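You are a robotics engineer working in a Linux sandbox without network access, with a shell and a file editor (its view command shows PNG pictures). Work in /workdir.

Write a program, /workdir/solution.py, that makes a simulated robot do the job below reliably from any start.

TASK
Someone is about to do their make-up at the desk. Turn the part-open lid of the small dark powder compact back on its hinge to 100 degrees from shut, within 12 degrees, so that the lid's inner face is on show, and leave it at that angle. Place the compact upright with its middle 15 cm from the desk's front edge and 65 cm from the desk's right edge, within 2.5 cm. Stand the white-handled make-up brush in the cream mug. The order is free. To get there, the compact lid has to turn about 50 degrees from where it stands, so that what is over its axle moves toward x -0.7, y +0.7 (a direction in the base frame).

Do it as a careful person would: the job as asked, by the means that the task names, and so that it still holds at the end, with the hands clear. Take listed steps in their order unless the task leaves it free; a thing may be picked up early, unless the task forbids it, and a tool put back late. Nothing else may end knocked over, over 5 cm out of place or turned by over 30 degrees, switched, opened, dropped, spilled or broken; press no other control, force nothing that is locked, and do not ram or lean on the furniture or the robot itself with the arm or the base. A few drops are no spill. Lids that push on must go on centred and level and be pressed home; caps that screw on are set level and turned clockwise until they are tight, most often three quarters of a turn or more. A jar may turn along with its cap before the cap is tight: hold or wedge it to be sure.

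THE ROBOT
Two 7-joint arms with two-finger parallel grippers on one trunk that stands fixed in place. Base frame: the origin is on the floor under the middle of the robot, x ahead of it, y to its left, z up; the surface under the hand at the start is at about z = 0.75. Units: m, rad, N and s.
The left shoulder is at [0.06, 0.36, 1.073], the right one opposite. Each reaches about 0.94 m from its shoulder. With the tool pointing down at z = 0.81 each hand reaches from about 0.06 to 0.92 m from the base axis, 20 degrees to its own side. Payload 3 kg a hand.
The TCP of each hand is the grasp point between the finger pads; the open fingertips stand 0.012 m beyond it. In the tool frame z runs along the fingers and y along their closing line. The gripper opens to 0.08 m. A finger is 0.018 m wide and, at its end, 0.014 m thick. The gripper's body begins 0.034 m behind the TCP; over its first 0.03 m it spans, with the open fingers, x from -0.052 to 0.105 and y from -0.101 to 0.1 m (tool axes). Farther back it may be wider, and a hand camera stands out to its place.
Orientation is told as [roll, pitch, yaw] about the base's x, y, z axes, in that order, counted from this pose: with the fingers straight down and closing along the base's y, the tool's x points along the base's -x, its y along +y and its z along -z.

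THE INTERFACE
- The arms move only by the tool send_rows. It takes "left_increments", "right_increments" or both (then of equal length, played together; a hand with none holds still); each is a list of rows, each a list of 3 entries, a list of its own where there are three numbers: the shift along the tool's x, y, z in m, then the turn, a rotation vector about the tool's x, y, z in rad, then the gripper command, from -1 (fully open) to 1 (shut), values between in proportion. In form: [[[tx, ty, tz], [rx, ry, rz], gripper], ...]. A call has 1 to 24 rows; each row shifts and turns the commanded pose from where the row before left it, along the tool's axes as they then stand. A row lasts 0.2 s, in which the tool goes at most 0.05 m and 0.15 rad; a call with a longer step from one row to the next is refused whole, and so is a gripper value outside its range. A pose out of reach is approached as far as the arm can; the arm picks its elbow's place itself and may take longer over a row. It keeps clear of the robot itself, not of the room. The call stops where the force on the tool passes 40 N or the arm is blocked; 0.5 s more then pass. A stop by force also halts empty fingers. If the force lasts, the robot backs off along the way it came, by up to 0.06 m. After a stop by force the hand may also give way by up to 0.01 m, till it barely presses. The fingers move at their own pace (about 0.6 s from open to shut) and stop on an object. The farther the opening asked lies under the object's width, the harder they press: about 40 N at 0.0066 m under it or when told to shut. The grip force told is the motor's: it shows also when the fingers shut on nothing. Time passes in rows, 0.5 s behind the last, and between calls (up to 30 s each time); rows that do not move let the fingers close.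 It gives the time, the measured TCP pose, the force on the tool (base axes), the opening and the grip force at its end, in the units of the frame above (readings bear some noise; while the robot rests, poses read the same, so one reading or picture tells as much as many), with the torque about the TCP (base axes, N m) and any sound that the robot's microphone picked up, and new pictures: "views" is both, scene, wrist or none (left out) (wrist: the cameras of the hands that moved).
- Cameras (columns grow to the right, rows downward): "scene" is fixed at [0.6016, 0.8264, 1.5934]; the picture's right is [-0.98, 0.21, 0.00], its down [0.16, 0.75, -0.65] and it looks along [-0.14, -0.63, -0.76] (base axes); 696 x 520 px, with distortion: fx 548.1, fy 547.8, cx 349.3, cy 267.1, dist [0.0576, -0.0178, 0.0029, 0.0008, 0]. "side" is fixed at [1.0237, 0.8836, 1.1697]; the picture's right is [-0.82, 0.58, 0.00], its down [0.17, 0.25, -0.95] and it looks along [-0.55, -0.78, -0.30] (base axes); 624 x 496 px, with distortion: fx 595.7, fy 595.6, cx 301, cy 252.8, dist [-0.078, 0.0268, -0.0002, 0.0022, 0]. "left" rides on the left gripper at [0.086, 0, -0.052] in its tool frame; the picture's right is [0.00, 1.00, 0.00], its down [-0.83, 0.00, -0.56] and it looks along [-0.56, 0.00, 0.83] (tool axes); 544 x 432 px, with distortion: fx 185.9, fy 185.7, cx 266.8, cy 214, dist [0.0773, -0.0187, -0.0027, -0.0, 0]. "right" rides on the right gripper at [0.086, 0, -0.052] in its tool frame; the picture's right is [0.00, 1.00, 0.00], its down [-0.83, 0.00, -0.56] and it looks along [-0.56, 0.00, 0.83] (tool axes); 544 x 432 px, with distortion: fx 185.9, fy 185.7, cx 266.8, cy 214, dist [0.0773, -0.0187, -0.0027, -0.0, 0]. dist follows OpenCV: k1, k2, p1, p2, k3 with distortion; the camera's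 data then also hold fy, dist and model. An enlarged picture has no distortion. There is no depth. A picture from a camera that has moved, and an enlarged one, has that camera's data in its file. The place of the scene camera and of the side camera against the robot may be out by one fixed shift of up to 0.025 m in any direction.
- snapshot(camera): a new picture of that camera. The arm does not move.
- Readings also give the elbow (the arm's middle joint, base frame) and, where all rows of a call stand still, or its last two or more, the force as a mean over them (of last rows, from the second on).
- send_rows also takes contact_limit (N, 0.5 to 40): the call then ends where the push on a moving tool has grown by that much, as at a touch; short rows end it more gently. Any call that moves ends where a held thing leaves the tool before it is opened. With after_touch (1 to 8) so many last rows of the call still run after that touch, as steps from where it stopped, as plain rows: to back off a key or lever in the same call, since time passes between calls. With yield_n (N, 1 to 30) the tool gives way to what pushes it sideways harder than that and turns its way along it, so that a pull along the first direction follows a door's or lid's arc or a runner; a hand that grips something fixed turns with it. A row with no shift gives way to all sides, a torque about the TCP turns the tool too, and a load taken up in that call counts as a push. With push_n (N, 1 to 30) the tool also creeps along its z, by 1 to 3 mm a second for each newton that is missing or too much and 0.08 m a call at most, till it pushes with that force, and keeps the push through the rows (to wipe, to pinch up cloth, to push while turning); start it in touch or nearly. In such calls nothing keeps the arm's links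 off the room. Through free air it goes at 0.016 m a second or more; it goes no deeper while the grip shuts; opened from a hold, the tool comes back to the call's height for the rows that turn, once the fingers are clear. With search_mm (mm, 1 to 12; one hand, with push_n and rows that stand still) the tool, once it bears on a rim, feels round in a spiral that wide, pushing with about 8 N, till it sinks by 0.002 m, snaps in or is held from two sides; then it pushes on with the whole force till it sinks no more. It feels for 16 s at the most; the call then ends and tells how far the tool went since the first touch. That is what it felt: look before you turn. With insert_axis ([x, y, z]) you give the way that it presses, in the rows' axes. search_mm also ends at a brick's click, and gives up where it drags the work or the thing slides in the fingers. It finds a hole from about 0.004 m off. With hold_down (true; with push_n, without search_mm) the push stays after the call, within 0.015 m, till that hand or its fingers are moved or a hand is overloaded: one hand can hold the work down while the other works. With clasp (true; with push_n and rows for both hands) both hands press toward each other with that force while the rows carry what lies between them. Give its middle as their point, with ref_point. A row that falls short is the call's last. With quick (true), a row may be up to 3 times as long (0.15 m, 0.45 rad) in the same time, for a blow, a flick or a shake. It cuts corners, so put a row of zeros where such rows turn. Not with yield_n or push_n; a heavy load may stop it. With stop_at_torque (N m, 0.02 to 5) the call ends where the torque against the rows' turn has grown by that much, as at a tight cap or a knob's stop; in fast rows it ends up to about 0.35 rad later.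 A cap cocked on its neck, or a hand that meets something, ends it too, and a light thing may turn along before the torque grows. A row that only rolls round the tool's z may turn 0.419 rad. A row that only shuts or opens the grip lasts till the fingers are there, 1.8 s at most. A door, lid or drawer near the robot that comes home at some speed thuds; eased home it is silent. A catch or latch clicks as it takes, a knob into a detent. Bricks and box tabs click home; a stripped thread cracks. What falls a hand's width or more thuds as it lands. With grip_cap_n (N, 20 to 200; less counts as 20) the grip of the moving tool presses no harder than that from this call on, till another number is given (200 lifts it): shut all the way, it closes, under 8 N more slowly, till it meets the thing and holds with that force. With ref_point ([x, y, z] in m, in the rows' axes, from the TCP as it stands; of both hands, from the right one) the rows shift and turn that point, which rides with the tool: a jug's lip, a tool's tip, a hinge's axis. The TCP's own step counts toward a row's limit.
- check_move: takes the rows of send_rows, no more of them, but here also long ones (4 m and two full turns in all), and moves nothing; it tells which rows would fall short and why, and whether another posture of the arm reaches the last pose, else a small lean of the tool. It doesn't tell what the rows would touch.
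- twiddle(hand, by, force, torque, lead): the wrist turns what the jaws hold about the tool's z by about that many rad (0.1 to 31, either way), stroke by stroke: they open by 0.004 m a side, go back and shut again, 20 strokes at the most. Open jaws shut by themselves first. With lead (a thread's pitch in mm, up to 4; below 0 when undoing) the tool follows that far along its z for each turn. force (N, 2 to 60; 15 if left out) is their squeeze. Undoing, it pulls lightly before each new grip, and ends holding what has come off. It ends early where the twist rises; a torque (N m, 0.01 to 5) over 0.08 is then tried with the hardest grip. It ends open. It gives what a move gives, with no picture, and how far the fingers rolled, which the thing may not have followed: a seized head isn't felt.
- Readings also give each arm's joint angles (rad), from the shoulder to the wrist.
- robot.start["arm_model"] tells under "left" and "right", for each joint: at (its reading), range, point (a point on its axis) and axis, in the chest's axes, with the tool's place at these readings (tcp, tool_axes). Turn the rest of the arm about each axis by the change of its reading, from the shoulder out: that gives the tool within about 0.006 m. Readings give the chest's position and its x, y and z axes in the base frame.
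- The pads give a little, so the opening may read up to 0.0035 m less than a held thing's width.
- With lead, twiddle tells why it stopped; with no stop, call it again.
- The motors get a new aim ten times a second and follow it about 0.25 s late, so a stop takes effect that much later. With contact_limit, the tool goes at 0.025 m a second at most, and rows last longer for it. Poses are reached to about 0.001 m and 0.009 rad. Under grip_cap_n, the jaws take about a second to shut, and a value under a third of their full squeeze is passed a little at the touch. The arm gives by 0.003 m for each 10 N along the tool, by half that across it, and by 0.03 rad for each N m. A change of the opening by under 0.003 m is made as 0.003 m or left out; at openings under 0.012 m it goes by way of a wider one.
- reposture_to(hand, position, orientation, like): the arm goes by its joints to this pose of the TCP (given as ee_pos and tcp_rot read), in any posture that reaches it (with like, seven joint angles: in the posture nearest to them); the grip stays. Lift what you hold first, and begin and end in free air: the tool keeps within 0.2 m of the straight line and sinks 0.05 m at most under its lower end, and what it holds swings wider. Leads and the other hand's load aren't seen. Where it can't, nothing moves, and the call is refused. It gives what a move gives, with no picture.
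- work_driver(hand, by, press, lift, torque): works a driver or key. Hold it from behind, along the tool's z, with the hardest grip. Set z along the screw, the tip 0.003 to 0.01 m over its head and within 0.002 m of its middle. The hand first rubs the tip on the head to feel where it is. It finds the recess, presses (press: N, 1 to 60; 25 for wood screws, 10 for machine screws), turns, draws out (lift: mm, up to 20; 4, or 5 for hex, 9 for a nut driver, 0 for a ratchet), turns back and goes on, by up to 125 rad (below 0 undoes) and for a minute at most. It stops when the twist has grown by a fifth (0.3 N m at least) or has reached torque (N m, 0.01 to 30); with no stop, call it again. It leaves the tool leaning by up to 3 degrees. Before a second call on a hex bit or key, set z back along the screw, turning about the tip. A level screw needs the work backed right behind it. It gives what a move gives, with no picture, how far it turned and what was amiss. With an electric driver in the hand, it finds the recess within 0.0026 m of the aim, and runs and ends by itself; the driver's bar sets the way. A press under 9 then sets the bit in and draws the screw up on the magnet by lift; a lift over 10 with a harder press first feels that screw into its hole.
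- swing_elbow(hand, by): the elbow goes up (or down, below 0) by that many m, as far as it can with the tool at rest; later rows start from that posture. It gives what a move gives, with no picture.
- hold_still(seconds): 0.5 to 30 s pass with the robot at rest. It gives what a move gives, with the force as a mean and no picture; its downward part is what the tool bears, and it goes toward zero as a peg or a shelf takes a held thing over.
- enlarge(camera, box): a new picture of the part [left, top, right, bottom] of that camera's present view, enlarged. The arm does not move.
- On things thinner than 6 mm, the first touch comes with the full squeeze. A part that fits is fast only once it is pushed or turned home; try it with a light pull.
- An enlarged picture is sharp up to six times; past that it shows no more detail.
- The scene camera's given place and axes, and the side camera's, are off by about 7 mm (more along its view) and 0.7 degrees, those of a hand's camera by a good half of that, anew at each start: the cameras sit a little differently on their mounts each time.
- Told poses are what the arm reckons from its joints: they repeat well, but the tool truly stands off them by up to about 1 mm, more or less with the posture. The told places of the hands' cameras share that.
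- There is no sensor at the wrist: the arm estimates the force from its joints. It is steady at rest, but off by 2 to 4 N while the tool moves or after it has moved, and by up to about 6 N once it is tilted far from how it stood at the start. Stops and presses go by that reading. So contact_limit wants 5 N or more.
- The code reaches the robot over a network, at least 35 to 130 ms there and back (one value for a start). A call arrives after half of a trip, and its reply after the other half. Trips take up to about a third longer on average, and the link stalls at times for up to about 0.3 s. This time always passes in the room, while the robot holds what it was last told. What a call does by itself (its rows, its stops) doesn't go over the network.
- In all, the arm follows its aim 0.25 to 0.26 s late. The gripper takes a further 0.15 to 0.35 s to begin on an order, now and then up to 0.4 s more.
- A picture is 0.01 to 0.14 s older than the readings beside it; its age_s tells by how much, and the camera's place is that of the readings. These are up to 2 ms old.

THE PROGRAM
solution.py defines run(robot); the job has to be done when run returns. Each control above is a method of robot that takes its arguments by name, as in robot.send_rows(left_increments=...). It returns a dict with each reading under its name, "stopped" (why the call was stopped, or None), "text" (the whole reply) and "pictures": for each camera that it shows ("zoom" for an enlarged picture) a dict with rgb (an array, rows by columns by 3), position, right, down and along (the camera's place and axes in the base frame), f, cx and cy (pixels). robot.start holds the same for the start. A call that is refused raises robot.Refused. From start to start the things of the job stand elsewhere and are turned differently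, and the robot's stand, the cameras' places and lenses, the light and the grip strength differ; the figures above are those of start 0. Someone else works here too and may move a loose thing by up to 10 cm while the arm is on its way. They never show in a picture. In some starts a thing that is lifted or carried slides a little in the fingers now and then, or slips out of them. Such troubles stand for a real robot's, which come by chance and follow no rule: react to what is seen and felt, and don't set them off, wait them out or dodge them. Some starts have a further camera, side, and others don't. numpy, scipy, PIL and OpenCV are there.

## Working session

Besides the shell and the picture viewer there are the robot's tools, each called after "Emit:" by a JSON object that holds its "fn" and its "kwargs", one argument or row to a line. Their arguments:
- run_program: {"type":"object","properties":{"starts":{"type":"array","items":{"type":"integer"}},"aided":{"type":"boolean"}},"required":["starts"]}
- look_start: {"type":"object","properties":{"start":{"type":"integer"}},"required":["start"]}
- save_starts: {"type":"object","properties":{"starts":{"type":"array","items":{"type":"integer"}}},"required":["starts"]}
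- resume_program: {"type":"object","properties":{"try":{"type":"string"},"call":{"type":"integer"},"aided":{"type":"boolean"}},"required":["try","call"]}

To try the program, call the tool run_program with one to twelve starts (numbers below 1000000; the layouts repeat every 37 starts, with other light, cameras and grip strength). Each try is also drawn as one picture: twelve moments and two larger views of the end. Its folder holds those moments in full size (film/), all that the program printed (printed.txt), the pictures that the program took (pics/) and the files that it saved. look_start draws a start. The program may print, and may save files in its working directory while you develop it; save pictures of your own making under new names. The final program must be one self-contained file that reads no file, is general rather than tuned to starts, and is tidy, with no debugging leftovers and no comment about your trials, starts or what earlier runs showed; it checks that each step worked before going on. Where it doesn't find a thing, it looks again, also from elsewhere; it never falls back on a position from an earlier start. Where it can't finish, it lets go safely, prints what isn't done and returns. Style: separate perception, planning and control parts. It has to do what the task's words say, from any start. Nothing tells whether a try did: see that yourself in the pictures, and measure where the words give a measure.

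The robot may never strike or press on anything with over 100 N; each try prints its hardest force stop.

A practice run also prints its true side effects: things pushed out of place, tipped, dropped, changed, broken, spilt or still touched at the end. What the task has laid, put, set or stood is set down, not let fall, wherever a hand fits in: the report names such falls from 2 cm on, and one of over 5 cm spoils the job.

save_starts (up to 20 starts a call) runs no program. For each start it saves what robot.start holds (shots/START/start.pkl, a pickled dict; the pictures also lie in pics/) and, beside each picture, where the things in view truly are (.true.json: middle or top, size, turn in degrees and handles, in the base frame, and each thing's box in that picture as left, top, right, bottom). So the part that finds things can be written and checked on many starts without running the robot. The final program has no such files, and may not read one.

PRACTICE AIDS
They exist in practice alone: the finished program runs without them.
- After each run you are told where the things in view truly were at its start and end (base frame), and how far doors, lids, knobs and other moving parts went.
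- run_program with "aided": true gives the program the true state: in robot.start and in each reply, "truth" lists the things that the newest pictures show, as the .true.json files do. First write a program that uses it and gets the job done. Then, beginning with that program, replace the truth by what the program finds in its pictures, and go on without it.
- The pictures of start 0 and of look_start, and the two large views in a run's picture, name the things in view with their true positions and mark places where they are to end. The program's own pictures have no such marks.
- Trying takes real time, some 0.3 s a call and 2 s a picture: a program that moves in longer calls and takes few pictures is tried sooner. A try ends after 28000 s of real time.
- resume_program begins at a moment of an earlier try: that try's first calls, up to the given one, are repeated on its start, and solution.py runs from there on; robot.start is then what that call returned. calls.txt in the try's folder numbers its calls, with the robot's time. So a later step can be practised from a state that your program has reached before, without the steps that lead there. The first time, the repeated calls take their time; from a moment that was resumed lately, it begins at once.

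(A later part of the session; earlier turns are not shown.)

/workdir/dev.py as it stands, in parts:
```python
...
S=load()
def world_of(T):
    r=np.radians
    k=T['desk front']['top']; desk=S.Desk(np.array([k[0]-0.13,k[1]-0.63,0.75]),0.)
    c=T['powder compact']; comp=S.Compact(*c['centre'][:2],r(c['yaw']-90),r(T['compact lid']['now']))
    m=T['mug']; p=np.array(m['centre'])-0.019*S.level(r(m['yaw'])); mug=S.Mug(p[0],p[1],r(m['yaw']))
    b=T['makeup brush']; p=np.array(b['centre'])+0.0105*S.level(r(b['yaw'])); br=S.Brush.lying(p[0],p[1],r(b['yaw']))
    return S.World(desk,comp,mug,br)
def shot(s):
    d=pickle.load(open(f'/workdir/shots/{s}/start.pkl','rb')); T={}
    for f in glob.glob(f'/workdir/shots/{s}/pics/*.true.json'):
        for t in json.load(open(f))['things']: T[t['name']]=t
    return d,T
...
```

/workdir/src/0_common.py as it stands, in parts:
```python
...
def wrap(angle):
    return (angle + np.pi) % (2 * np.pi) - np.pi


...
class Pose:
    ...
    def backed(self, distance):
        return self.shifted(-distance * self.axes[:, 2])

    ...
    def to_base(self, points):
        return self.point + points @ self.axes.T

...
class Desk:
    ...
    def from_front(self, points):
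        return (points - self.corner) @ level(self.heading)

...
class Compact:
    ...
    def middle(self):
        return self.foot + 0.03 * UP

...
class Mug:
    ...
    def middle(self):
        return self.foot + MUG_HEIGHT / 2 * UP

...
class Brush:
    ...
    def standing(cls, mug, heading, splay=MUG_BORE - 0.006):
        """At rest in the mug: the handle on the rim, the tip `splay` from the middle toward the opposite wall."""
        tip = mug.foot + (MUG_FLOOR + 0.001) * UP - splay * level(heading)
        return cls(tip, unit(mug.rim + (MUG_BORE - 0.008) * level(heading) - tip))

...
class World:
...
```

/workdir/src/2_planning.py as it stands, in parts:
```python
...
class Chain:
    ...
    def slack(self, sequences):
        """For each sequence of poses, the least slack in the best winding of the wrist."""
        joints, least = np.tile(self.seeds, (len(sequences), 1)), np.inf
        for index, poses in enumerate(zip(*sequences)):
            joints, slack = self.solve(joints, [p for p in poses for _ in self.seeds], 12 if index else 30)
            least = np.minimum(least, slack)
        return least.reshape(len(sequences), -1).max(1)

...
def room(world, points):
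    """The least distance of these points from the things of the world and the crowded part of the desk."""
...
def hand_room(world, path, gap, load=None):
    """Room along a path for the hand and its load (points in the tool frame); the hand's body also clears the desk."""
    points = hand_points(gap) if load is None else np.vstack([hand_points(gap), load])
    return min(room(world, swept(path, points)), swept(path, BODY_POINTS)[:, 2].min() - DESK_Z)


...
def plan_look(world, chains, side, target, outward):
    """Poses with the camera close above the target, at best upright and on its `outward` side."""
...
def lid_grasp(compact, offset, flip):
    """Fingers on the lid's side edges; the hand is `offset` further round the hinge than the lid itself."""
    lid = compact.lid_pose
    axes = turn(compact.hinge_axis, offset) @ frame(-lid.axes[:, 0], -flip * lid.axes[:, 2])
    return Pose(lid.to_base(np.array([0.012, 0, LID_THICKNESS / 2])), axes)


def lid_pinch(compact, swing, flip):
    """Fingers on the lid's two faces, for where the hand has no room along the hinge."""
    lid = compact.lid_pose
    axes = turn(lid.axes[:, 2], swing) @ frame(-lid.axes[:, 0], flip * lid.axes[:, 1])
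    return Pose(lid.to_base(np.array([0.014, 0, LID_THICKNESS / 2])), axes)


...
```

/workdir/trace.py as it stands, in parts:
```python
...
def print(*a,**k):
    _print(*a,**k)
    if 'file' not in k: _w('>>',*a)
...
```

```bash
cd /workdir && cat src/1_perception.py; cat mc.py; cat m50.txt m100.txt; cat ed.py; cat nt.sh
```

```text
# ======================================================================================
# Perception
# ======================================================================================

# Weights on the logarithms of red, green and blue. Contrasts in them depend on neither light nor colour cast.
LAYERS = {"light": (0.3, 0.5, 0.2), "red": (1, 0, 0), "blue": (0, 0, 1),
          "yellow": (0.5, 0.5, -1), "cream": (0.5, 0.6, -1), "ruddy": (1, -1, 0)}
DARK = {"red": -0.5}
CREAM = {"cream": 0.08, "light": 0.7}       # yellower than the desk, and lighter than what lies beyond it


def sample(image, pixels, border):
    grid = np.atleast_2d(pixels).astype(np.float32)
    grid = grid.reshape(-1, *grid.shape[-2:])
    return cv2.remap(image, grid, None, cv2.INTER_LINEAR, borderMode=border).reshape(pixels.shape[:-1])


class View:
    """A picture with the geometry of its camera.

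    `shift` corrects the camera's place, in its own axes; `blockers` are point clouds of what may be in the way.
    """

    def __init__(self, picture, shift=(0.0, 0.0, 0.0), blockers=()):
        self.rgb, self.layers = picture["rgb"], {}
        axes = np.column_stack([unit(picture[key]) for key in ("right", "down", "along")])
        self.pose = Pose(np.array(picture["position"]) + axes @ shift, axes)
        self.focal = np.array([picture["f"], picture.get("fy", picture["f"])])
        self.centre = np.array([picture["cx"], picture["cy"]])
        self.distortion = np.array(picture.get("dist", np.zeros(5)), float)
        self.size = np.array(self.rgb.shape[1::-1])
        self.free = np.ones(self.rgb.shape[:2], np.float32)
        for points in blockers:
            points = points[self.pose.to_local(points)[:, 2] > 0.015]
            if len(points) > 2:
                cv2.fillConvexPoly(self.free, cv2.convexHull(self.project(points).astype(np.int32)), 0.0)

    def project(self, points):
        local = self.pose.to_local(points)
        x, y = np.moveaxis(local[..., :2] / np.maximum(local[..., 2:], 1e-3), -1, 0)
        if self.distortion.any():
            k1, k2, p1, p2, _ = self.distortion
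            r2 = np.minimum(x * x + y * y, 3.2)
            gain = 1 + k1 * r2 + k2 * r2 * r2 + np.clip(2 * (p1 * y + p2 * x), -0.1, 0.1)
            x, y = x * gain + p2 * r2, y * gain + p1 * r2
        return np.stack([x, y], -1) * self.focal + self.centre

    def scale(self, point):
        """Pixels per metre at this point."""
        return self.focal[0] / max(self.pose.to_local(point)[2], 0.02)

    def read(self, layer, pixels, blur=0.0):
        key = layer, max(round(blur, 1), 0.3)
        if key not in self.layers:
            logs = np.log(cv2.GaussianBlur(self.rgb.astype(np.float32), (0, 0), 0.7) + 12)
            self.layers[key] = cv2.GaussianBlur(logs @ np.float32(LAYERS[layer]), (0, 0), key[1])
        return sample(self.layers[key], pixels, cv2.BORDER_REPLICATE)

    def sees(self, pixels):
        return sample(self.free, pixels, cv2.BORDER_CONSTANT) > 0.99

    def covers(self, point):
        """Whether the point lies well within the picture."""
        pixel = self.project(point)
        return self.pose.to_local(point)[2] > 0.02 and min(pixel) > 12 and min(self.size - pixel) > 12


# ---- fitting the outline of a shape to a picture -------------------------------------

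@dataclass(frozen=True)
class Part:
    """How a convex part of a thing stands out."""
    contrasts: dict         # inside less outside in layers of the picture, any one of which will do; or none
    hidden_by: tuple = ()   # the numbers of the parts against which its outline is lost


@dataclass(frozen=True)
class Shape:
    parts: tuple
    build: Callable         # parameters, x and y first -> the thing
    corners: Callable       # the thing -> the corner points of each part
    spread: tuple           # how far each parameter may be expected to be off

    def solids(self, values):
        return self.corners(self.build(*values))


@dataclass(frozen=True)
class Fit:
    thing: object
    match: float            # how well the picture bears out the outline that is in view: 1 fully, 0 as by chance
    in_view: float          # share of the outline that is in view
    merit: float            # grows with the length of outline that is borne out

    def accepted(self, match, in_view=0.6):
        """The thing, if the fit is this good."""
        return self.thing if self.match >= match and self.in_view >= in_view else None


def outward(sides):
    """Unit normals to the sides of a convex hull."""
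    return sides @ [[0, -1], [1, 0]] / (np.linalg.norm(sides, axis=1, keepdims=True) + 1e-9)


def encloses(rim, pixels):
    """Whether pixels lie within a closed convex polygon."""
    return (((rim[:-1] - pixels[:, None]) * outward(np.diff(rim, axis=0))).sum(-1) >= 0).all(1)


class Outline:
    """Points on the visible outline of a shape, tied to its corners so that they move with the parameters."""

    def __init__(self, view, shape, values, spacing=0.002):
        self.view, self.shape = view, shape
        solids = shape.solids(values)
        self.scale = view.scale(np.vstack(solids).mean(0))
        corners = [view.project(solid).astype(np.float32) for solid in solids]
        hulls = [cv2.convexHull(pixels, returnPoints=False)[:, 0] for pixels in corners]
        rims = [pixels[np.append(hull, hull[0])] for pixels, hull in zip(corners, hulls)]
        first, columns = 0, []
        for number, (part, hull, rim) in enumerate(zip(shape.parts, hulls, rims)):
            sides = np.diff(rim, axis=0)
            ends = np.append(0, np.cumsum(np.linalg.norm(sides, axis=1)))
            count = int(np.clip(ends[-1] / (spacing * self.scale), 4, 400))
            steps = np.interp((np.arange(count) + 0.5) / count * ends[-1], ends, np.arange(len(ends)))
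            side, share = steps.astype(int) % len(sides), steps % 1
            normals = outward(sides[side])
            pixels, keep = rim[side] + share[:, None] * sides[side], np.full(count, bool(part.contrasts))
            for other, margin in product(part.hidden_by, (0.0, 0.002)):
                keep &= ~encloses(rims[other], pixels + margin * self.scale * normals)
            own = first + hull[side], first + np.roll(hull, -1)[side], share, normals, np.full(count, number)
            columns.append([column[keep] for column in own])
            first += len(solids[number])
        self.starts, self.ends, self.shares, self.normals, self.numbers = map(np.concatenate, zip(*columns))

    def points(self, values):
        corners = np.vstack(self.shape.solids(values))
        return corners[self.starts] + self.shares[:, None] * (corners[self.ends] - corners[self.starts])

    def drops(self, pixels, across, blur):
        """The contrast (1: as expected) across the outline at pixels, given as one column for each point."""
        drops = np.full(pixels.shape[:-1], -np.inf)
        for number, part in enumerate(self.shape.parts):
            own = self.numbers == number
            for layer, contrast in part.contrasts.items() if own.any() else ():
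                inside, outside = (self.view.read(layer, pixels[..., own, :] + offset * self.normals[own], blur)
                                   for offset in (-across, across))
                drops[..., own] = np.maximum(drops[..., own], (inside - outside) / contrast)
        return drops

    def contrasts(self, points, width):
        """The contrast across the outline (1: as expected) and what is in view, for many placings at once."""
        pixels, across = self.view.project(points), float(np.clip(round(width * self.scale), 1.5, 24))
        return np.clip(self.drops(pixels, across, across / 2), -1, 1), self.view.sees(pixels)

    def edges(self, values, reach):
        """For each point the nearest clear edge across the outline, and whether there is one."""
        pixels, step = self.view.project(self.points(values)), max(0.5, 0.00025 * self.scale)
        count = int(max(reach * self.scale / step, 4))
        offsets = step * np.arange(-count, count + 1)
        drops = self.drops(pixels + offsets[:, None, None] * self.normals, 3 * step, step)
        liking = drops / np.sqrt(np.abs(drops) + 0.5) * (1 - 0.5 * (offsets / offsets[-1]) ** 2)[:, None]
        best = np.clip(liking.argmax(0), 1, len(offsets) - 2)
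        before, peak, after = (drops[best + k, np.arange(len(pixels))] for k in (-1, 0, 1))
        fine = np.clip(0.5 * (after - before) / np.maximum(2 * peak - before - after, 1e-6), -2, 2)
        found = self.view.sees(pixels) & (peak > 0.3) & (abs(fine) < 2)
        return pixels + (offsets[best] + step * fine)[:, None] * self.normals, found

    def misses(self, values, targets):
        return ((self.view.project(self.points(values)) - targets) * self.normals).sum(1) / self.scale


def merit(contrasts, seen):
    return ((contrasts - 0.4) * seen).sum(-1)


def refine(view, shape, values):
    """Moves a shape until its outline lies on the edges in the picture."""
    spread = np.array(shape.spread)
    for reach in (0.004, 0.003, 0.002, 0.0015):
        outline, start = Outline(view, shape, values), values
        targets, found = outline.edges(values, reach)

        def errors(trial):
            return np.append(outline.misses(trial, targets)[found] / (reach / 4), (trial - start) / spread)

        values = least_squares(errors, start, x_scale=spread, loss="cauchy", max_nfev=8).x
    outline = Outline(view, shape, values)
    contrasts, seen = outline.contrasts(outline.points(values), 0.002)
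    return Fit(shape.build(*values), contrasts[seen].sum() / max(seen.sum(), 1), seen.mean(), merit(contrasts, seen))


def placings(view, shape, starts, radius, width):
    """Each start moved to its best place within the radius, as (merit, parameters), the best first."""
    ticks = width * np.arange(-int(radius / width), int(radius / width) + 1)
    shifts = np.array([(x, y, 0.0) for x, y in product(ticks, ticks) if np.hypot(x, y) <= radius + width])
    trials = []
    for start in np.array(starts, float):
        outline = Outline(view, shape, start, 0.006)
        merits = merit(*outline.contrasts(outline.points(start) + shifts[:, None], width))
        trials.append((merits.max(), np.concatenate([start[:2] + shifts[merits.argmax(), :2], start[2:]])))
    return sorted(trials, key=lambda trial: -trial[0])


def best_fit(fits):
    return max(fits, key=lambda fit: fit.merit)


def search(view, shape, starts, radius, width=0.003, count=4):
    return best_fit(refine(view, shape, values) for _, values in placings(view, shape, starts, radius, width)[:count])


# ---- the camera on its mount ---------------------------------------------------------

# The dark pad of a fully open finger as the hand camera sees it, in the tool frame.
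PAD_CORNERS = np.array([[0.009, y, z] for y, z in ((0.0385, 0.0105), (0.0495, 0.0105), (0.0495, -0.0045),
                                                   (0.0400, -0.0133), (0.0335, -0.0133), (0.0335, 0.0020))])


def find_camera_shift(picture, tool):
    """How far the hand camera sits off its given place, judged by the open fingers; None if they aren't made out."""
    view = View(picture)
    pads = [tool.to_base(PAD_CORNERS * [1, sign, 1]) for sign in (1, -1)]
    shape = Shape((Part(DARK),) * 2, lambda *offset: np.array(offset),
                  lambda offset: [pad + offset for pad in pads], (0.01,) * 3)
    starts = np.outer(np.arange(-0.015, 0.016, 0.003), UP)
    offset = search(view, shape, starts, 0.012, 0.0015, 2).accepted(0.6)
    return None if offset is None else -offset @ view.pose.axes


# ---- the desk ------------------------------------------------------------------------

def edge_strength(views, lines, inward, width):
    """How plainly lines (given as points along them) part the light desk from darker ground."""
    total, count = 0.0, 0
    for view in views:
        inner, outer = view.project(lines + width * inward), view.project(lines - width * inward)
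        seen = view.sees(inner) & view.sees(outer)
        total = total + (np.tanh(2 * (view.read("light", inner) - view.read("light", outer))) * seen).sum(-1)
        count = count + seen.sum(-1)
    return total / np.maximum(count, 0.6 * lines.shape[-2])


def find_front_edge(views):
    """A point of the desk's front edge, the heading from there to the back, and how plain the edge is."""
    point, heading = np.array([0.5, 0.0, DESK_Z]), 0.0
    for reach, swing, steps, width in ((0.25, 0.15, 100, 0.005), (0.008, 0.012, 32, 0.003)):
        trials = []
        for angle in heading + np.linspace(-swing, swing, 31):
            starts = point + np.outer(np.linspace(-reach, reach, steps), level(angle))
            lines = starts[:, None] + np.outer(np.linspace(-0.45, 0.45, 60), level(angle + np.pi / 2))
            strengths = edge_strength(views, lines, level(angle), width)
            trials.append((starts[strengths.argmax()], angle, strengths.max()))
        point, heading, strength = max(trials, key=lambda trial: trial[2])
    return point, heading, strength


def find_desk(views):
    """The right edge is the first plain one on the way out along the front edge."""
    point, heading, strength = find_front_edge(views)
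    left = level(heading + np.pi / 2)
    corners = point - np.outer(np.arange(0.3, 1.1, 0.0005), left)
    lines = corners[:, None] + np.outer(np.linspace(0.02, 0.24, 40), level(heading))
    strengths = edge_strength(views, lines, left, 0.004)
    plain = np.flatnonzero(strengths > max(0.3, 0.6 * strengths.max()))
    if strength < 0.4 or not len(plain):
        return None
    return Desk(corners[plain[0] + strengths[plain[0]:plain[0] + 24].argmax()], heading)


# ---- the shapes of the things --------------------------------------------------------

def lathe(*profile, count=36):
    """The corners of a round solid, from (radius, height) pairs."""
    return np.array([radius * level(angle) + height * UP for radius, height in profile for angle in circle(count)])


def slab(low, high, bevel=0.001):
    """The corners of one half of the compact: a rounded square with eased edges."""
    rounding = lathe((COMPACT_CORNER - bevel, low), (COMPACT_CORNER, low + bevel), (COMPACT_CORNER, high - bevel),
                     (COMPACT_CORNER - bevel, high), count=20) @ turn(UP, np.pi / 20)
    return rounding + np.sign(rounding) * [1, 1, 0] * (COMPACT_HALF - COMPACT_CORNER)


BASE, LID, POWDER = slab(0, BASE_HEIGHT), slab(0.0005, LID_THICKNESS), lathe((POWDER_RADIUS, BASE_HEIGHT))
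MUG_BODY = lathe((MUG_RADIUS - 0.003, 0), (MUG_RADIUS, 0.005), (MUG_RADIUS, MUG_HEIGHT - 0.001))
MUG_MOUTH = lathe((MUG_BORE + 0.0005, MUG_HEIGHT - 0.001))
MUG_TOP = lathe((MUG_RADIUS + 0.004, 0.055), (MUG_RADIUS + 0.004, MUG_HEIGHT + 0.004))
MUG_HANDLE = np.vstack([lathe((0.003, -0.005), (0.006, 0), (0.003, 0.005), count=8) + [reach, 0, height]
                        for reach, height in ((0.036, 0.078), (0.051, 0.08), (0.063, 0.073), (0.0705, 0.056),
                                              (0.067, 0.038), (0.054, 0.02), (0.036, 0.011))])
WHOLE_HANDLE = lathe((0.0033, 0), (HANDLE_RADIUS, 0.02), (0.0063, FERRULE_START), count=12)
UPPER_HANDLE = np.maximum(WHOLE_HANDLE, [-np.inf, -np.inf, 0.055])
FERRULE = lathe((0.006, FERRULE_START), (0.0102, FERRULE_END), count=12)
BRISTLES = lathe((0.012, FERRULE_END), (0.024, 0.165), (0.012, BRUSH_LENGTH), count=16)


def compact_corners(compact):
    base = compact.base_pose
    return base.to_base(BASE), compact.lid_pose.to_base(LID), base.to_base(POWDER)


def brush_corners(brush):
    pose = Pose(brush.tip, frame(brush.axis, level(brush.heading + np.pi / 2)))
    parts = UPPER_HANDLE if brush.stands else WHOLE_HANDLE, FERRULE, BRISTLES
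    return [np.maximum(pose.to_base(part), [-np.inf, -np.inf, DESK_Z]) for part in parts]


COMPACT_SHAPE = Shape((Part(DARK, (1,)), Part(DARK, (0,)), Part({"red": 0.5}, (1,))),
                      Compact, compact_corners, (0.01, 0.01, 0.2, 0.2))
MUG_SHAPE = Shape((Part(CREAM), Part({"blue": -0.12})),
                  Mug, lambda mug: (MUG_BODY + mug.foot, MUG_MOUTH + mug.foot), (0.01, 0.01))
MUG_FOOT_SHAPE = Shape((Part(CREAM, (1,)), Part({})),
                       Mug, lambda mug: (MUG_BODY + mug.foot, MUG_TOP + mug.foot), (0.01, 0.01))
HANDLE_SHAPE = Shape((Part(CREAM), Part(CREAM, (0,))),
                     Mug, lambda mug: (MUG_BODY + mug.foot, mug.pose.to_base(MUG_HANDLE)), (0.01, 0.01, 0.2))
LYING_SHAPE = Shape((Part({"light": 0.12}, (1, 2)), Part({"yellow": 0.25}, (2,)), Part(DARK)),
                    Brush.lying, brush_corners, (0.01, 0.01, 0.2))
STANDING_SHAPE = Shape((Part({"yellow": -0.1}, (1, 2)), Part({"yellow": 0.15}, (2,)), Part(DARK)),
                       lambda x, y, *lean: Brush.standing(Mug(x, y), *lean), brush_corners, (0.002, 0.002, 0.2, 0.005))


# ---- where to look closer ------------------------------------------------------------

def distinct(ranked):
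    """The places of (merit, place) pairs, the best first, without those close to a better one."""
    places = []
    for _, place in sorted(ranked, key=lambda pair: -pair[0]):
        if all(np.linalg.norm(place - other) > 0.03 for other in places):
            places.append(place)
    return places


def mug_spots(views, desk):
    """Places on the desk where the mug may stand, the likeliest first."""
    tiles = [desk.point(depth, along) for depth in np.arange(0.07, 0.4, 0.1) for along in np.arange(0.07, 1.5, 0.1)]
    ranked = []
    for view in views:
        starts = [tile[:2] for tile in tiles if view.covers(tile) and np.linalg.norm(tile - view.pose.point) < 0.65]
        ranked += [(score, Mug(*values).middle) for score, values in placings(view, MUG_SHAPE, starts, 0.07, 0.0035)]
    return distinct(ranked)[:3]


def dark_spots(views, desk):
    """Places on the desk that may hold the compact or the bristles, the likeliest first."""
    step, ranked = 0.004, []
    depths, alongs = np.meshgrid(np.arange(0.006, 0.46, step), np.arange(0.01, 1.5, step), indexing="ij")
    points = desk.point(depths[..., None], alongs[..., None])
    for view in views:
        pixels = view.project(points)
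        seen = view.sees(pixels)
        bare = seen & (depths < 0.25)
        if not bare.any():
            continue
        red, ruddy = (np.where(seen, values - np.median(values[bare]), 0.0)
                      for values in (view.read("red", pixels), view.read("ruddy", pixels)))
        ground = cv2.medianBlur(np.clip(128 + 60 * red, 0, 255).astype(np.uint8), 35) / 60 - 128 / 60
        dark = seen & (red - ground < -0.55) & (ruddy > -0.12) & (ruddy < 0.5)
        weight, share = (cv2.GaussianBlur(np.float32(mask), (0, 0), 0.018 / step) for mask in (seen, dark))
        share /= np.maximum(weight, 0.6)
        for cell in zip(*np.nonzero((share == cv2.dilate(share, np.ones((19, 19)))) & (share > 0.1))):
            ray = view.pose.point - points[cell]
            ranked.append((share[cell] - 4 * max(0.0, depths[cell] - 0.3), points[cell] + 0.025 * ray / ray[2]))
    return distinct(ranked)[:7]


def others_first(spots, taken):
    """The spots, with those last that a thing at `taken` accounts for."""
    return sorted(spots, key=lambda spot: taken is not None and np.linalg.norm((spot - taken)[:2]) < 0.05)


# ---- making a thing out in a close view; each gives None if it isn't there -----------

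def find_compact(view, near, known=None):
    """Where the outline leaves the lid's angle in doubt, the angle that it was last `known` to have decides."""
    def search_at(lid, count):
        return search(view, COMPACT_SHAPE, [(*near[:2], heading, lid) for heading in circle(24)], 0.048, 0.004, count)

    expected = known.lid if known else LID_START
    fits = [search_at(expected, 5)]
    if fits[0].match < 0.93 or abs(fits[0].thing.lid - expected) > 0.15:
        fits += [search_at(lid, 2) for lid in np.linspace(0, LID_STOP, 9)]
    fit = max(fits, key=lambda fit: fit.merit - 15 * abs(fit.thing.lid - expected))
    return fit.accepted(0.72) if -0.1 < fit.thing.lid < LID_STOP + 0.15 else None


def find_mug(view, near):
    mug = search(view, MUG_SHAPE, [near[:2]], 0.05, 0.002).accepted(0.6)
    if mug is None:
        return None
    trials = []
    for values in ((mug.x, mug.y, heading) for heading in circle(72)):
        outline = Outline(view, HANDLE_SHAPE, values)
        contrasts, seen = outline.contrasts(outline.points(values), 0.003)
        trials.append((merit(contrasts, seen & (outline.numbers == 1)), Mug(*values)))
    score, with_handle = max(trials, key=lambda trial: trial[0])
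    return with_handle if score > 4 else mug


def find_lying_brush(view, head, mug):
    starts = [(*(head - (HEAD_MIDDLE - FERRULE_START) * level(heading))[:2], heading) for heading in circle(72)]
    brush = search(view, LYING_SHAPE, starts, 0.03).accepted(0.62)
    if brush and mug:
        gaps = np.linalg.norm((brush.at(np.linspace(0, HEAD_MIDDLE, 20)) - mug.foot)[:, :2], axis=1)
        return brush if gaps.min() > MUG_BORE - 0.003 else None
    return brush


def find_standing_brush(view, mug):
    """A brush that points at the camera doesn't count: it looks too much like the shade in an empty mug."""
    starts = [(mug.x, mug.y, heading, splay) for heading in circle(48) for splay in (0.031, 0.02, 0.01, 0.0)]
    fit = search(view, STANDING_SHAPE, starts, 0.003)
    end_on = unit(view.pose.point - fit.thing.middle) @ fit.thing.axis > np.cos(np.radians(25))
    return None if end_on else fit.accepted(0.6, 0.5)


def has_pivoted(view, tool, held):
    """Whether a hand's camera sees the brush in its fingers from the side, as it does once the handle has caught."""
    def build(pivot, slide):
        axes = tool.axes @ turn([0, 1, 0], pivot)
        return Brush(tool.point + axes @ held.at(slide), axes @ held.axis)

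    shape = Shape((Part({}), *LYING_SHAPE.parts[1:]), build, brush_corners, (0.1, 0.005))
    return search(view, shape, [(pivot, 0.0) for pivot in np.arange(-1.4, -0.4, 0.07)], 0.0, 0.002).match > 0.36


def track(view, thing, radius=0.012):
    """Fits a known thing anew, near to where it was."""
    if isinstance(thing, Compact):
        return search(view, COMPACT_SHAPE, [(thing.x, thing.y, thing.heading, thing.lid)], radius)
    if isinstance(thing, Mug):
        sees_mouth = unit(view.pose.point - thing.rim)[2] > 0.3
        return search(view, MUG_SHAPE if sees_mouth else MUG_FOOT_SHAPE, [(thing.x, thing.y)], radius)
    return search(view, LYING_SHAPE, [(*thing.middle[:2], thing.heading)], radius)


def alike(thing, other, distance):
    """Whether two sightings of a thing agree in place and in how it is turned."""
    turned = 0.0 if isinstance(thing, Mug) else abs(wrap(thing.heading - other.heading))
    return np.linalg.norm(thing.middle - other.middle) < distance and turned < distance / 0.06


from dev import *
from dataclasses import replace
import collections
d,T=shot(0); ch=chains_of(d)
def free(w):
    return (S.room(replace(w,compact=None,desk=None),S.compact_points(w.compact))>0.02 and
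            (w.brush.stands or S.room(replace(w,brush=None,desk=None),S.brush_points(w.brush))>0.015 and w.desk.from_front(w.brush.at(np.array([0,0.173]))).min()>0.0)
            and 0.03<w.desk.from_front(w.mug.foot)<0.3 and 0.04<w.desk.from_front(w.compact.foot)<0.3)
def layout(r):
    while True:
        k=S.Desk(np.array([r.choice([.44,.49,.54]),r.choice([-.75,-.7,-.65]),.75]),0.)
        c=k.point(r.uniform(.16,.25),r.uniform(.38,.74)); m=k.point(r.uniform(.03,.25),r.uniform(.78,1.13)); b=k.point(r.uniform(.02,.25),r.uniform(.56,.94))
        w=S.World(k,S.Compact(c[0],c[1],r.uniform(-3.14,3.14),S.LID_START),S.Mug(m[0],m[1],r.uniform(-3.14,3.14)),S.Brush.lying(b[0],b[1],r.uniform(-3.14,3.14)))
        if free(w) and np.linalg.norm(m-k.goal)>0.15 and np.linalg.norm(m-c)>0.22 and np.linalg.norm(m-b)>0.135 and np.linalg.norm(c-b)>0.11: return w
def shove(r,w,name):
    for _ in range(100):
        v=r.uniform(.04,.1)*S.level(r.uniform(0,6.28)); a=r.uniform(-.9,.9); t=getattr(w,name)
        if name=='compact': n=replace(w,compact=replace(t,x=t.x+v[0],y=t.y+v[1],heading=t.heading+a))
        elif name=='mug': n=replace(w,mug=replace(t,x=t.x+v[0],y=t.y+v[1],handle=t.handle+a))
        else: n=replace(w,brush=S.Brush.lying(*(t.middle+v)[:2],t.heading+a))
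        if free(n): return n
    return w
def first(planner,w,name):
    p=next(iter(planner(w,ch)),None)
    if p and S.plan_look(w,ch,p.side,getattr(w,name).middle,p.poses[1].axes[:,0]): return p
def step(w):
    if not w.brush.stands:
        p=first(S.plan_brush_pick,w,'brush')
        if p:
            h=S.as_held(p.poses[1],w.brush); i=S.plan_insertion(w,ch,p.side,h)[0]; a=i.poses[1].axes@h.axis
            return 'stand',replace(w,brush=S.Brush.standing(w.mug,np.arctan2(a[1],a[0])))
        p=first(S.plan_brush_shift,w,'brush')
        if p:
            h=S.as_held(p.poses[1],w.brush); l=S.plan_brush_lay(w,ch,p.side,h)
            if l:
                P=l[0].poses[1]; a=P.axes@h.axis; return 'shift',replace(w,brush=S.Brush.lying(*P.to_base(h.middle)[:2],np.arctan2(a[1],a[0])))
    c=w.compact; ok=abs(c.lid-S.LID_GOAL)<.01
    if not ok and first(S.plan_lid,w,'compact'): return 'lid',replace(w,compact=replace(c,lid=S.LID_GOAL))
    if np.linalg.norm(c.foot-w.desk.goal)>0.01:
        for n,pl in [('carry',S.plan_carry)]*int(ok)+[('draw',S.plan_draw)]:
            p=first(pl,w,'compact')
            if p:
                R=p.poses[4].axes@p.poses[1].axes.T; g=w.desk.goal
                if p.poses[2].point[2]-p.poses[1].point[2]>0.1: n+='HIGH'
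                if p.gap!=S.OPEN_GAP: n+='PINCH'
                return n,replace(w,compact=replace(c,x=g[0],y=g[1],heading=c.heading+np.arctan2(R[1,0],R[0,0])))
    return None,w
def sim(seed):
    r=np.random.default_rng(seed); w=layout(r); log=[]
    who=r.choice(['none','compact','compact2','mug','brush'])
    if who in('compact','mug','brush'): w=shove(r,w,str(who))
    for _ in range(8):
        n,w=step(w)
        if n is None: break
        log.append(n)
        if n=='lid' and who=='compact2': w=shove(r,w,'compact')
    done=w.brush.stands and abs(w.compact.lid-S.LID_GOAL)<.01 and np.linalg.norm(w.compact.foot-w.desk.goal)<.011
    return done,str(who),log,w
if __name__=='__main__':
    C=collections.Counter()
    for seed in range(int(sys.argv[1]),int(sys.argv[2])):
        done,who,log,w=sim(seed); C[done,' '.join(log)]+=1
        if not done:
            k=w.desk; f=lambda p:(round(float(k.from_front(p)),2),round(float(k.from_right(p)),2))
            print(seed,who,log,'front',k.corner[0],'compact',f(w.compact.foot),round(np.degrees(S.wrap(w.compact.heading))),'mug',f(w.mug.foot),round(np.degrees(S.wrap(w.mug.handle))),'brush',f(w.brush.middle),round(np.degrees(w.brush.heading)),flush=True)
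    for k,v in C.most_common(): print(v,k)
0.54 0.27 y0.03:............ y-0.1:............ y-0.3:............
0.54 0.305 y0.03:.XXX....XX.. y-0.1:...XX....XX. y-0.3:............
0.54 0.335 y0.03:XXXXX..XXXXX y-0.1:..XXX....XXX y-0.3:...X.....X..
0.49 0.335 y0.03:..XX.....X.. y-0.1:....X.....X. y-0.3:............
0.44 0.335 y0.03:............ y-0.1:............ y-0.3:............
0.54 0.27 y0.03:............ y-0.1:............ y-0.3:............
0.54 0.305 y0.03:............ y-0.1:............ y-0.3:............
0.54 0.335 y0.03:..XXX.XXX... y-0.1:....XX...X.. y-0.3:............
0.49 0.335 y0.03:............ y-0.1:............ y-0.3:............
0.44 0.335 y0.03:............ y-0.1:............ y-0.3:............
def sub(f,a,b):
    f={'c':'src/0_common.py','p':'src/1_perception.py','l':'src/2_planning.py','k':'src/3_control.py'}.get(f,f)
    s=open('/workdir/'+f).read(); assert s.count(a)==1,(f,a,s.count(a)); open('/workdir/'+f,'w').write(s.replace(a,b))
#!/bin/bash
# disturbances and messages of a run
for d in /workdir/runs/$1_*; do echo "== $(basename $d)"; grep ">>\|Traceback\|Error" $d/notes.txt | grep -v ": done\|job is done" | cut -c1-140; done
```

```bash
cd /workdir && cat > mc3.py <<'EOF'
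from mc import *
import sys
def world(front,depth,y,heading,lid):
    k=S.Desk(np.array([front,-0.7,.75]),0.)
    w=S.World(k,S.Compact(front+depth,y,heading,lid),S.Mug(front+0.15,0.4,0.),None); return replace(w,brush=S.Brush.standing(w.mug,0.))
from itertools import product
for depth,y in ((.305,-.02),(.335,0.0),(.35,0.0)):
  for h in np.radians([-120,-103,-90,-60,0,60,90,120,180]):
    w=world(.54,depth,y,h,S.LID_START); c=w.compact
    out=[]
    look=[len(S.plan_look(w,ch,s,c.middle,np.array([-1.,0,0]))) for s in S.SIDES]
    bare=replace(w,compact=None); alone=replace(w,mug=None,brush=None)
    best=[]
    for kind,mk,gap,rng in (('g',lambda a,f:S.lid_grasp(c,np.pi/2-c.lid+a,f),.08,[-60,-50,-40,-22,0,22,40,50,60]),('p',lambda a,f:S.lid_pinch(c,a,f),.04,[-70,-60,-45,-25,0,25,45,60,70])):
        for a,f in product(rng,(1,-1)):
            g=mk(np.radians(a),f)
            own=S.room(alone,g.to_base(S.BODY_POINTS))+.004; hr=S.hand_room(bare,[g.backed(.065),g],gap)
            sl=max(ch[s].slack([[g.backed(.065),g]])[0] for s in S.SIDES)
            if sl>0 and min(own,hr)>=.006: best.append(f'{kind}{a}/{f}:{sl:.2f}')
    print(depth,round(np.degrees(h)),look,' '.join(best))
EOF
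python3 mc3.py; ls runs | tail -30; cat dev.py | head -40
```

```text
0.305 -120 [4, 4] g-60/-1:0.32 g-50/1:0.37 g-50/-1:0.31 g-40/1:0.29 g-40/-1:0.26 p0/1:0.30 p0/-1:0.28
0.305 -103 [4, 4] g-60/-1:0.09 g-50/1:0.07 g-50/-1:0.06
0.305 -90 [4, 4] 
0.305 -60 [4, 4] g40/1:0.20 g40/-1:0.24 g50/1:0.26 g50/-1:0.34 g60/1:0.28
0.305 0 [4, 4] g22/1:0.21 g22/-1:0.21 g40/1:0.44 g40/-1:0.48 g50/1:0.42 g50/-1:0.42 g60/1:0.41
0.305 60 [4, 4] g22/-1:0.07 g40/1:0.34 g40/-1:0.38 g50/1:0.38 g50/-1:0.45 g60/1:0.40
0.305 90 [4, 4] 
0.305 120 [4, 4] g-60/-1:0.18 g-50/1:0.22 g-50/-1:0.15 g-40/1:0.10 g-40/-1:0.07 p0/1:0.10 p0/-1:0.12
0.305 180 [4, 4] g-60/-1:0.33 g-50/1:0.40 g-50/-1:0.35 g-40/1:0.41 g-40/-1:0.35 g-22/1:0.00 p0/1:0.40 p0/-1:0.21
0.335 -120 [4, 4] 
0.335 -103 [4, 4] 
0.335 -90 [4, 4] 
0.335 -60 [4, 4] g50/-1:0.03 g60/1:0.04
0.335 0 [4, 4] g40/1:0.07 g40/-1:0.11 g50/1:0.13 g50/-1:0.23 g60/1:0.11
0.335 60 [4, 4] g50/-1:0.03 g60/1:0.04
0.335 90 [4, 4] 
0.335 120 [4, 4] 
0.335 180 [4, 4] g-50/1:0.03
0.35 -120 [4, 4] 
0.35 -103 [4, 4] 
0.35 -90 [4, 4] 
0.35 -60 [4, 4] 
0.35 0 [4, 4] 
0.35 60 [4, 4] 
0.35 90 [4, 4] 
0.35 120 [4, 4] 
0.35 180 [4, 4] 
020_start5
020_start9
021_start16
021_start2
021_start22
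021_start5
022_start100
022_start101
022_start102
022_start103
022_start104
022_start105
022_start106
022_start107
022_start108
022_start109
022_start110
022_start111
023_start112
023_start113
023_start114
023_start115
023_start116
023_start117
023_start118
023_start119
023_start120
023_start121
023_start122
023_start123
import json,glob,pickle,os,time,sys
import numpy as np
def load(parts=('0_common','1_perception','2_planning','3_control')):
    import types
    m=types.ModuleType('sol'); sys.modules['sol']=m
    for p in parts:
        f=f'/workdir/src/{p}.py'
        if os.path.exists(f): exec(compile(open(f).read(),f,'exec'),m.__dict__)
    return m
S=load()
def world_of(T):
    r=np.radians
    k=T['desk front']['top']; desk=S.Desk(np.array([k[0]-0.13,k[1]-0.63,0.75]),0.)
    c=T['powder compact']; comp=S.Compact(*c['centre'][:2],r(c['yaw']-90),r(T['compact lid']['now']))
    m=T['mug']; p=np.array(m['centre'])-0.019*S.level(r(m['yaw'])); mug=S.Mug(p[0],p[1],r(m['yaw']))
    b=T['makeup brush']; p=np.array(b['centre'])+0.0105*S.level(r(b['yaw'])); br=S.Brush.lying(p[0],p[1],r(b['yaw']))
    return S.World(desk,comp,mug,br)
def shot(s):
    d=pickle.load(open(f'/workdir/shots/{s}/start.pkl','rb')); T={}
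    for f in glob.glob(f'/workdir/shots/{s}/pics/*.true.json'):
        for t in json.load(open(f))['things']: T[t['name']]=t
    return d,T
def chains_of(d):
    chest=S.Pose(np.array(d['chest position']),np.array(d['chest axes']).T)
    return {s:S.Chain(d['arm_model'][s],chest) for s in S.SIDES}
```

```bash
cd /workdir && ls runs/023_start117 runs/023_start117/pics | head -40; cat runs/023_start117/notes.txt | cut -c1-260 | head -60; cat runs/023_start117/printed.txt | cut -c1-300| head -20
```

```text
runs/023_start117:
calls.txt
film
film.png
pics
printed.txt
solution.py

runs/023_start117/pics:
000_left.json
000_left.png
000_right.json
000_right.png
000_scene.json
000_scene.png
000_side.json
000_side.png
005_left.json
005_left.png
006_right.json
006_right.png
007_zoom.json
007_zoom.png
009_zoom.json
009_zoom.png
010_zoom.json
010_zoom.png
011_zoom.json
011_zoom.png
012_zoom.json
012_zoom.png
013_zoom.json
013_zoom.png
021_zoom.json
021_zoom.png
022_left.json
022_left.png
026_left.json
026_left.png
039_zoom.json
stand_brush: done
turn_lid: the compact is not where it was
turn_lid: there is no grasp on the compact
draw_compact: there is no grasp on the compact
Not done: the lid stands at 50 degrees; the compact is 16.0 cm from its placecat: runs/023_start117/notes.txt: No such file or directory
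```

```bash
cd /workdir && python3 - <<'EOF'
from dev import *
for s in range(37):
    try: d,T=shot(s)
    except Exception as e: print(s,'none'); continue
    w=world_of(T); k=w.desk
    print(s,'front %.2f right %.2f'%tuple(k.corner[:2]),'compact x %.3f y %.3f depth %.3f head %4.0f'%(w.compact.x,w.compact.y,k.from_front(w.compact.foot),np.degrees(S.wrap(w.compact.heading))),' mug %.3f %.3f'%(w.mug.x,w.mug.y),' brush %.3f %.3f %4.0f'%(*w.brush.middle[:2],np.degrees(w.brush.heading)))
EOF
```

```text
0 front 0.44 right -0.65 compact x 0.607 y -0.156 depth 0.167 head  -47  mug 0.605 0.450  brush 0.502 0.152  -41
1 front 0.49 right -0.70 compact x 0.721 y -0.117 depth 0.231 head  129  mug 0.608 0.335  brush 0.546 0.192  123
2 front 0.44 right -0.70 compact x 0.615 y -0.131 depth 0.175 head -172  mug 0.668 0.260  brush 0.495 0.126   57
3 front 0.49 right -0.65 compact x 0.717 y -0.245 depth 0.227 head  114  mug 0.603 0.424  brush 0.668 0.268   51
4 front 0.49 right -0.75 compact x 0.670 y -0.229 depth 0.180 head   71  mug 0.622 0.327  brush 0.659 0.014  -10
5 front 0.54 right -0.65 compact x 0.789 y -0.173 depth 0.249 head   26  mug 0.601 0.131  brush 0.663 0.296   80
6 front 0.54 right -0.70 compact x 0.750 y -0.004 depth 0.210 head -125  mug 0.743 0.239  brush 0.588 0.159  121
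7 front 0.49 right -0.65 compact x 0.727 y -0.043 depth 0.237 head   30  mug 0.713 0.365  brush 0.603 0.226 -101
8 front 0.49 right -0.70 compact x 0.683 y -0.119 depth 0.193 head  155  mug 0.526 0.237  brush 0.708 0.125  -48
9 front 0.44 right -0.70 compact x 0.655 y -0.095 depth 0.215 head   -1  mug 0.528 0.248  brush 0.494 0.066 -123
10 front 0.44 right -0.75 compact x 0.682 y -0.233 depth 0.242 head  -96  mug 0.632 0.334  brush 0.469 0.083   83
11 front 0.49 right -0.75 compact x 0.668 y -0.320 depth 0.178 head  -29  mug 0.721 0.313  brush 0.582 0.025   23
12 front 0.54 right -0.75 compact x 0.762 y -0.090 depth 0.222 head  -13  mug 0.716 0.175  brush 0.627 0.040 -174
13 front 0.49 right -0.70 compact x 0.702 y -0.258 depth 0.212 head  155  mug 0.682 0.323  brush 0.549 -0.031  -74
14 front 0.49 right -0.75 compact x 0.739 y -0.046 depth 0.249 head -178  mug 0.740 0.202  brush 0.720 -0.180   83
15 front 0.54 right -0.70 compact x 0.790 y -0.105 depth 0.250 head   27  mug 0.608 0.366  brush 0.733 0.091 -157
16 front 0.49 right -0.75 compact x 0.691 y -0.331 depth 0.201 head  -12  mug 0.689 0.286  brush 0.622 -0.026   -1
17 front 0.54 right -0.70 compact x 0.751 y 0.012 depth 0.211 head  101  mug 0.748 0.252  brush 0.699 0.119  177
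18 front 0.49 right -0.65 compact x 0.708 y -0.243 depth 0.218 head -148  mug 0.551 0.266  brush 0.732 -0.004  -79
19 front 0.44 right -0.70 compact x 0.632 y 0.031 depth 0.192 head -126  mug 0.582 0.347  brush 0.543 0.191  -98
20 front 0.54 right -0.70 compact x 0.701 y -0.248 depth 0.161 head  171  mug 0.713 0.294  brush 0.777 0.009   75
21 front 0.44 right -0.70 compact x 0.632 y -0.146 depth 0.192 head  -64  mug 0.509 0.188  brush 0.489 0.043   76
22 front 0.54 right -0.70 compact x 0.756 y -0.020 depth 0.216 head  112  mug 0.753 0.338  brush 0.692 0.187  -21
23 front 0.49 right -0.70 compact x 0.721 y -0.094 depth 0.231 head  116  mug 0.645 0.363  brush 0.634 0.183  118
24 front 0.44 right -0.65 compact x 0.682 y -0.048 depth 0.242 head   32  mug 0.474 0.261  brush 0.567 0.105  173
25 front 0.49 right -0.70 compact x 0.680 y -0.134 depth 0.190 head -151  mug 0.580 0.320  brush 0.564 0.088  141
26 front 0.54 right -0.65 compact x 0.701 y -0.188 depth 0.161 head    5  mug 0.654 0.318  brush 0.680 0.127 -134
27 front 0.44 right -0.70 compact x 0.608 y -0.315 depth 0.168 head   -6  mug 0.541 0.324  brush 0.599 0.083   12
28 front 0.49 right -0.65 compact x 0.707 y -0.085 depth 0.217 head  157  mug 0.671 0.468  brush 0.641 0.140   24
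29 front 0.44 right -0.65 compact x 0.667 y -0.101 depth 0.227 head    4  mug 0.471 0.305  brush 0.531 0.130 -140
30 front 0.54 right -0.70 compact x 0.764 y -0.150 depth 0.224 head   35  mug 0.744 0.390  brush 0.694 0.176 -142
31 front 0.44 right -0.75 compact x 0.679 y -0.056 depth 0.239 head   92  mug 0.505 0.304  brush 0.563 0.092  114
32 front 0.49 right -0.75 compact x 0.661 y -0.225 depth 0.171 head   53  mug 0.641 0.375  brush 0.510 0.139   98
33 front 0.54 right -0.70 compact x 0.737 y -0.225 depth 0.197 head   79  mug 0.779 0.101  brush 0.617 0.190 -119
34 front 0.49 right -0.65 compact x 0.680 y -0.150 depth 0.190 head -180  mug 0.540 0.366  brush 0.563 0.111  144
35 front 0.49 right -0.70 compact x 0.654 y -0.142 depth 0.164 head  172  mug 0.564 0.080  brush 0.736 0.046   68
36 front 0.49 right -0.70 compact x 0.730 y -0.005 depth 0.240 head  -15  mug 0.671 0.417  brush 0.518 -0.049   82
```

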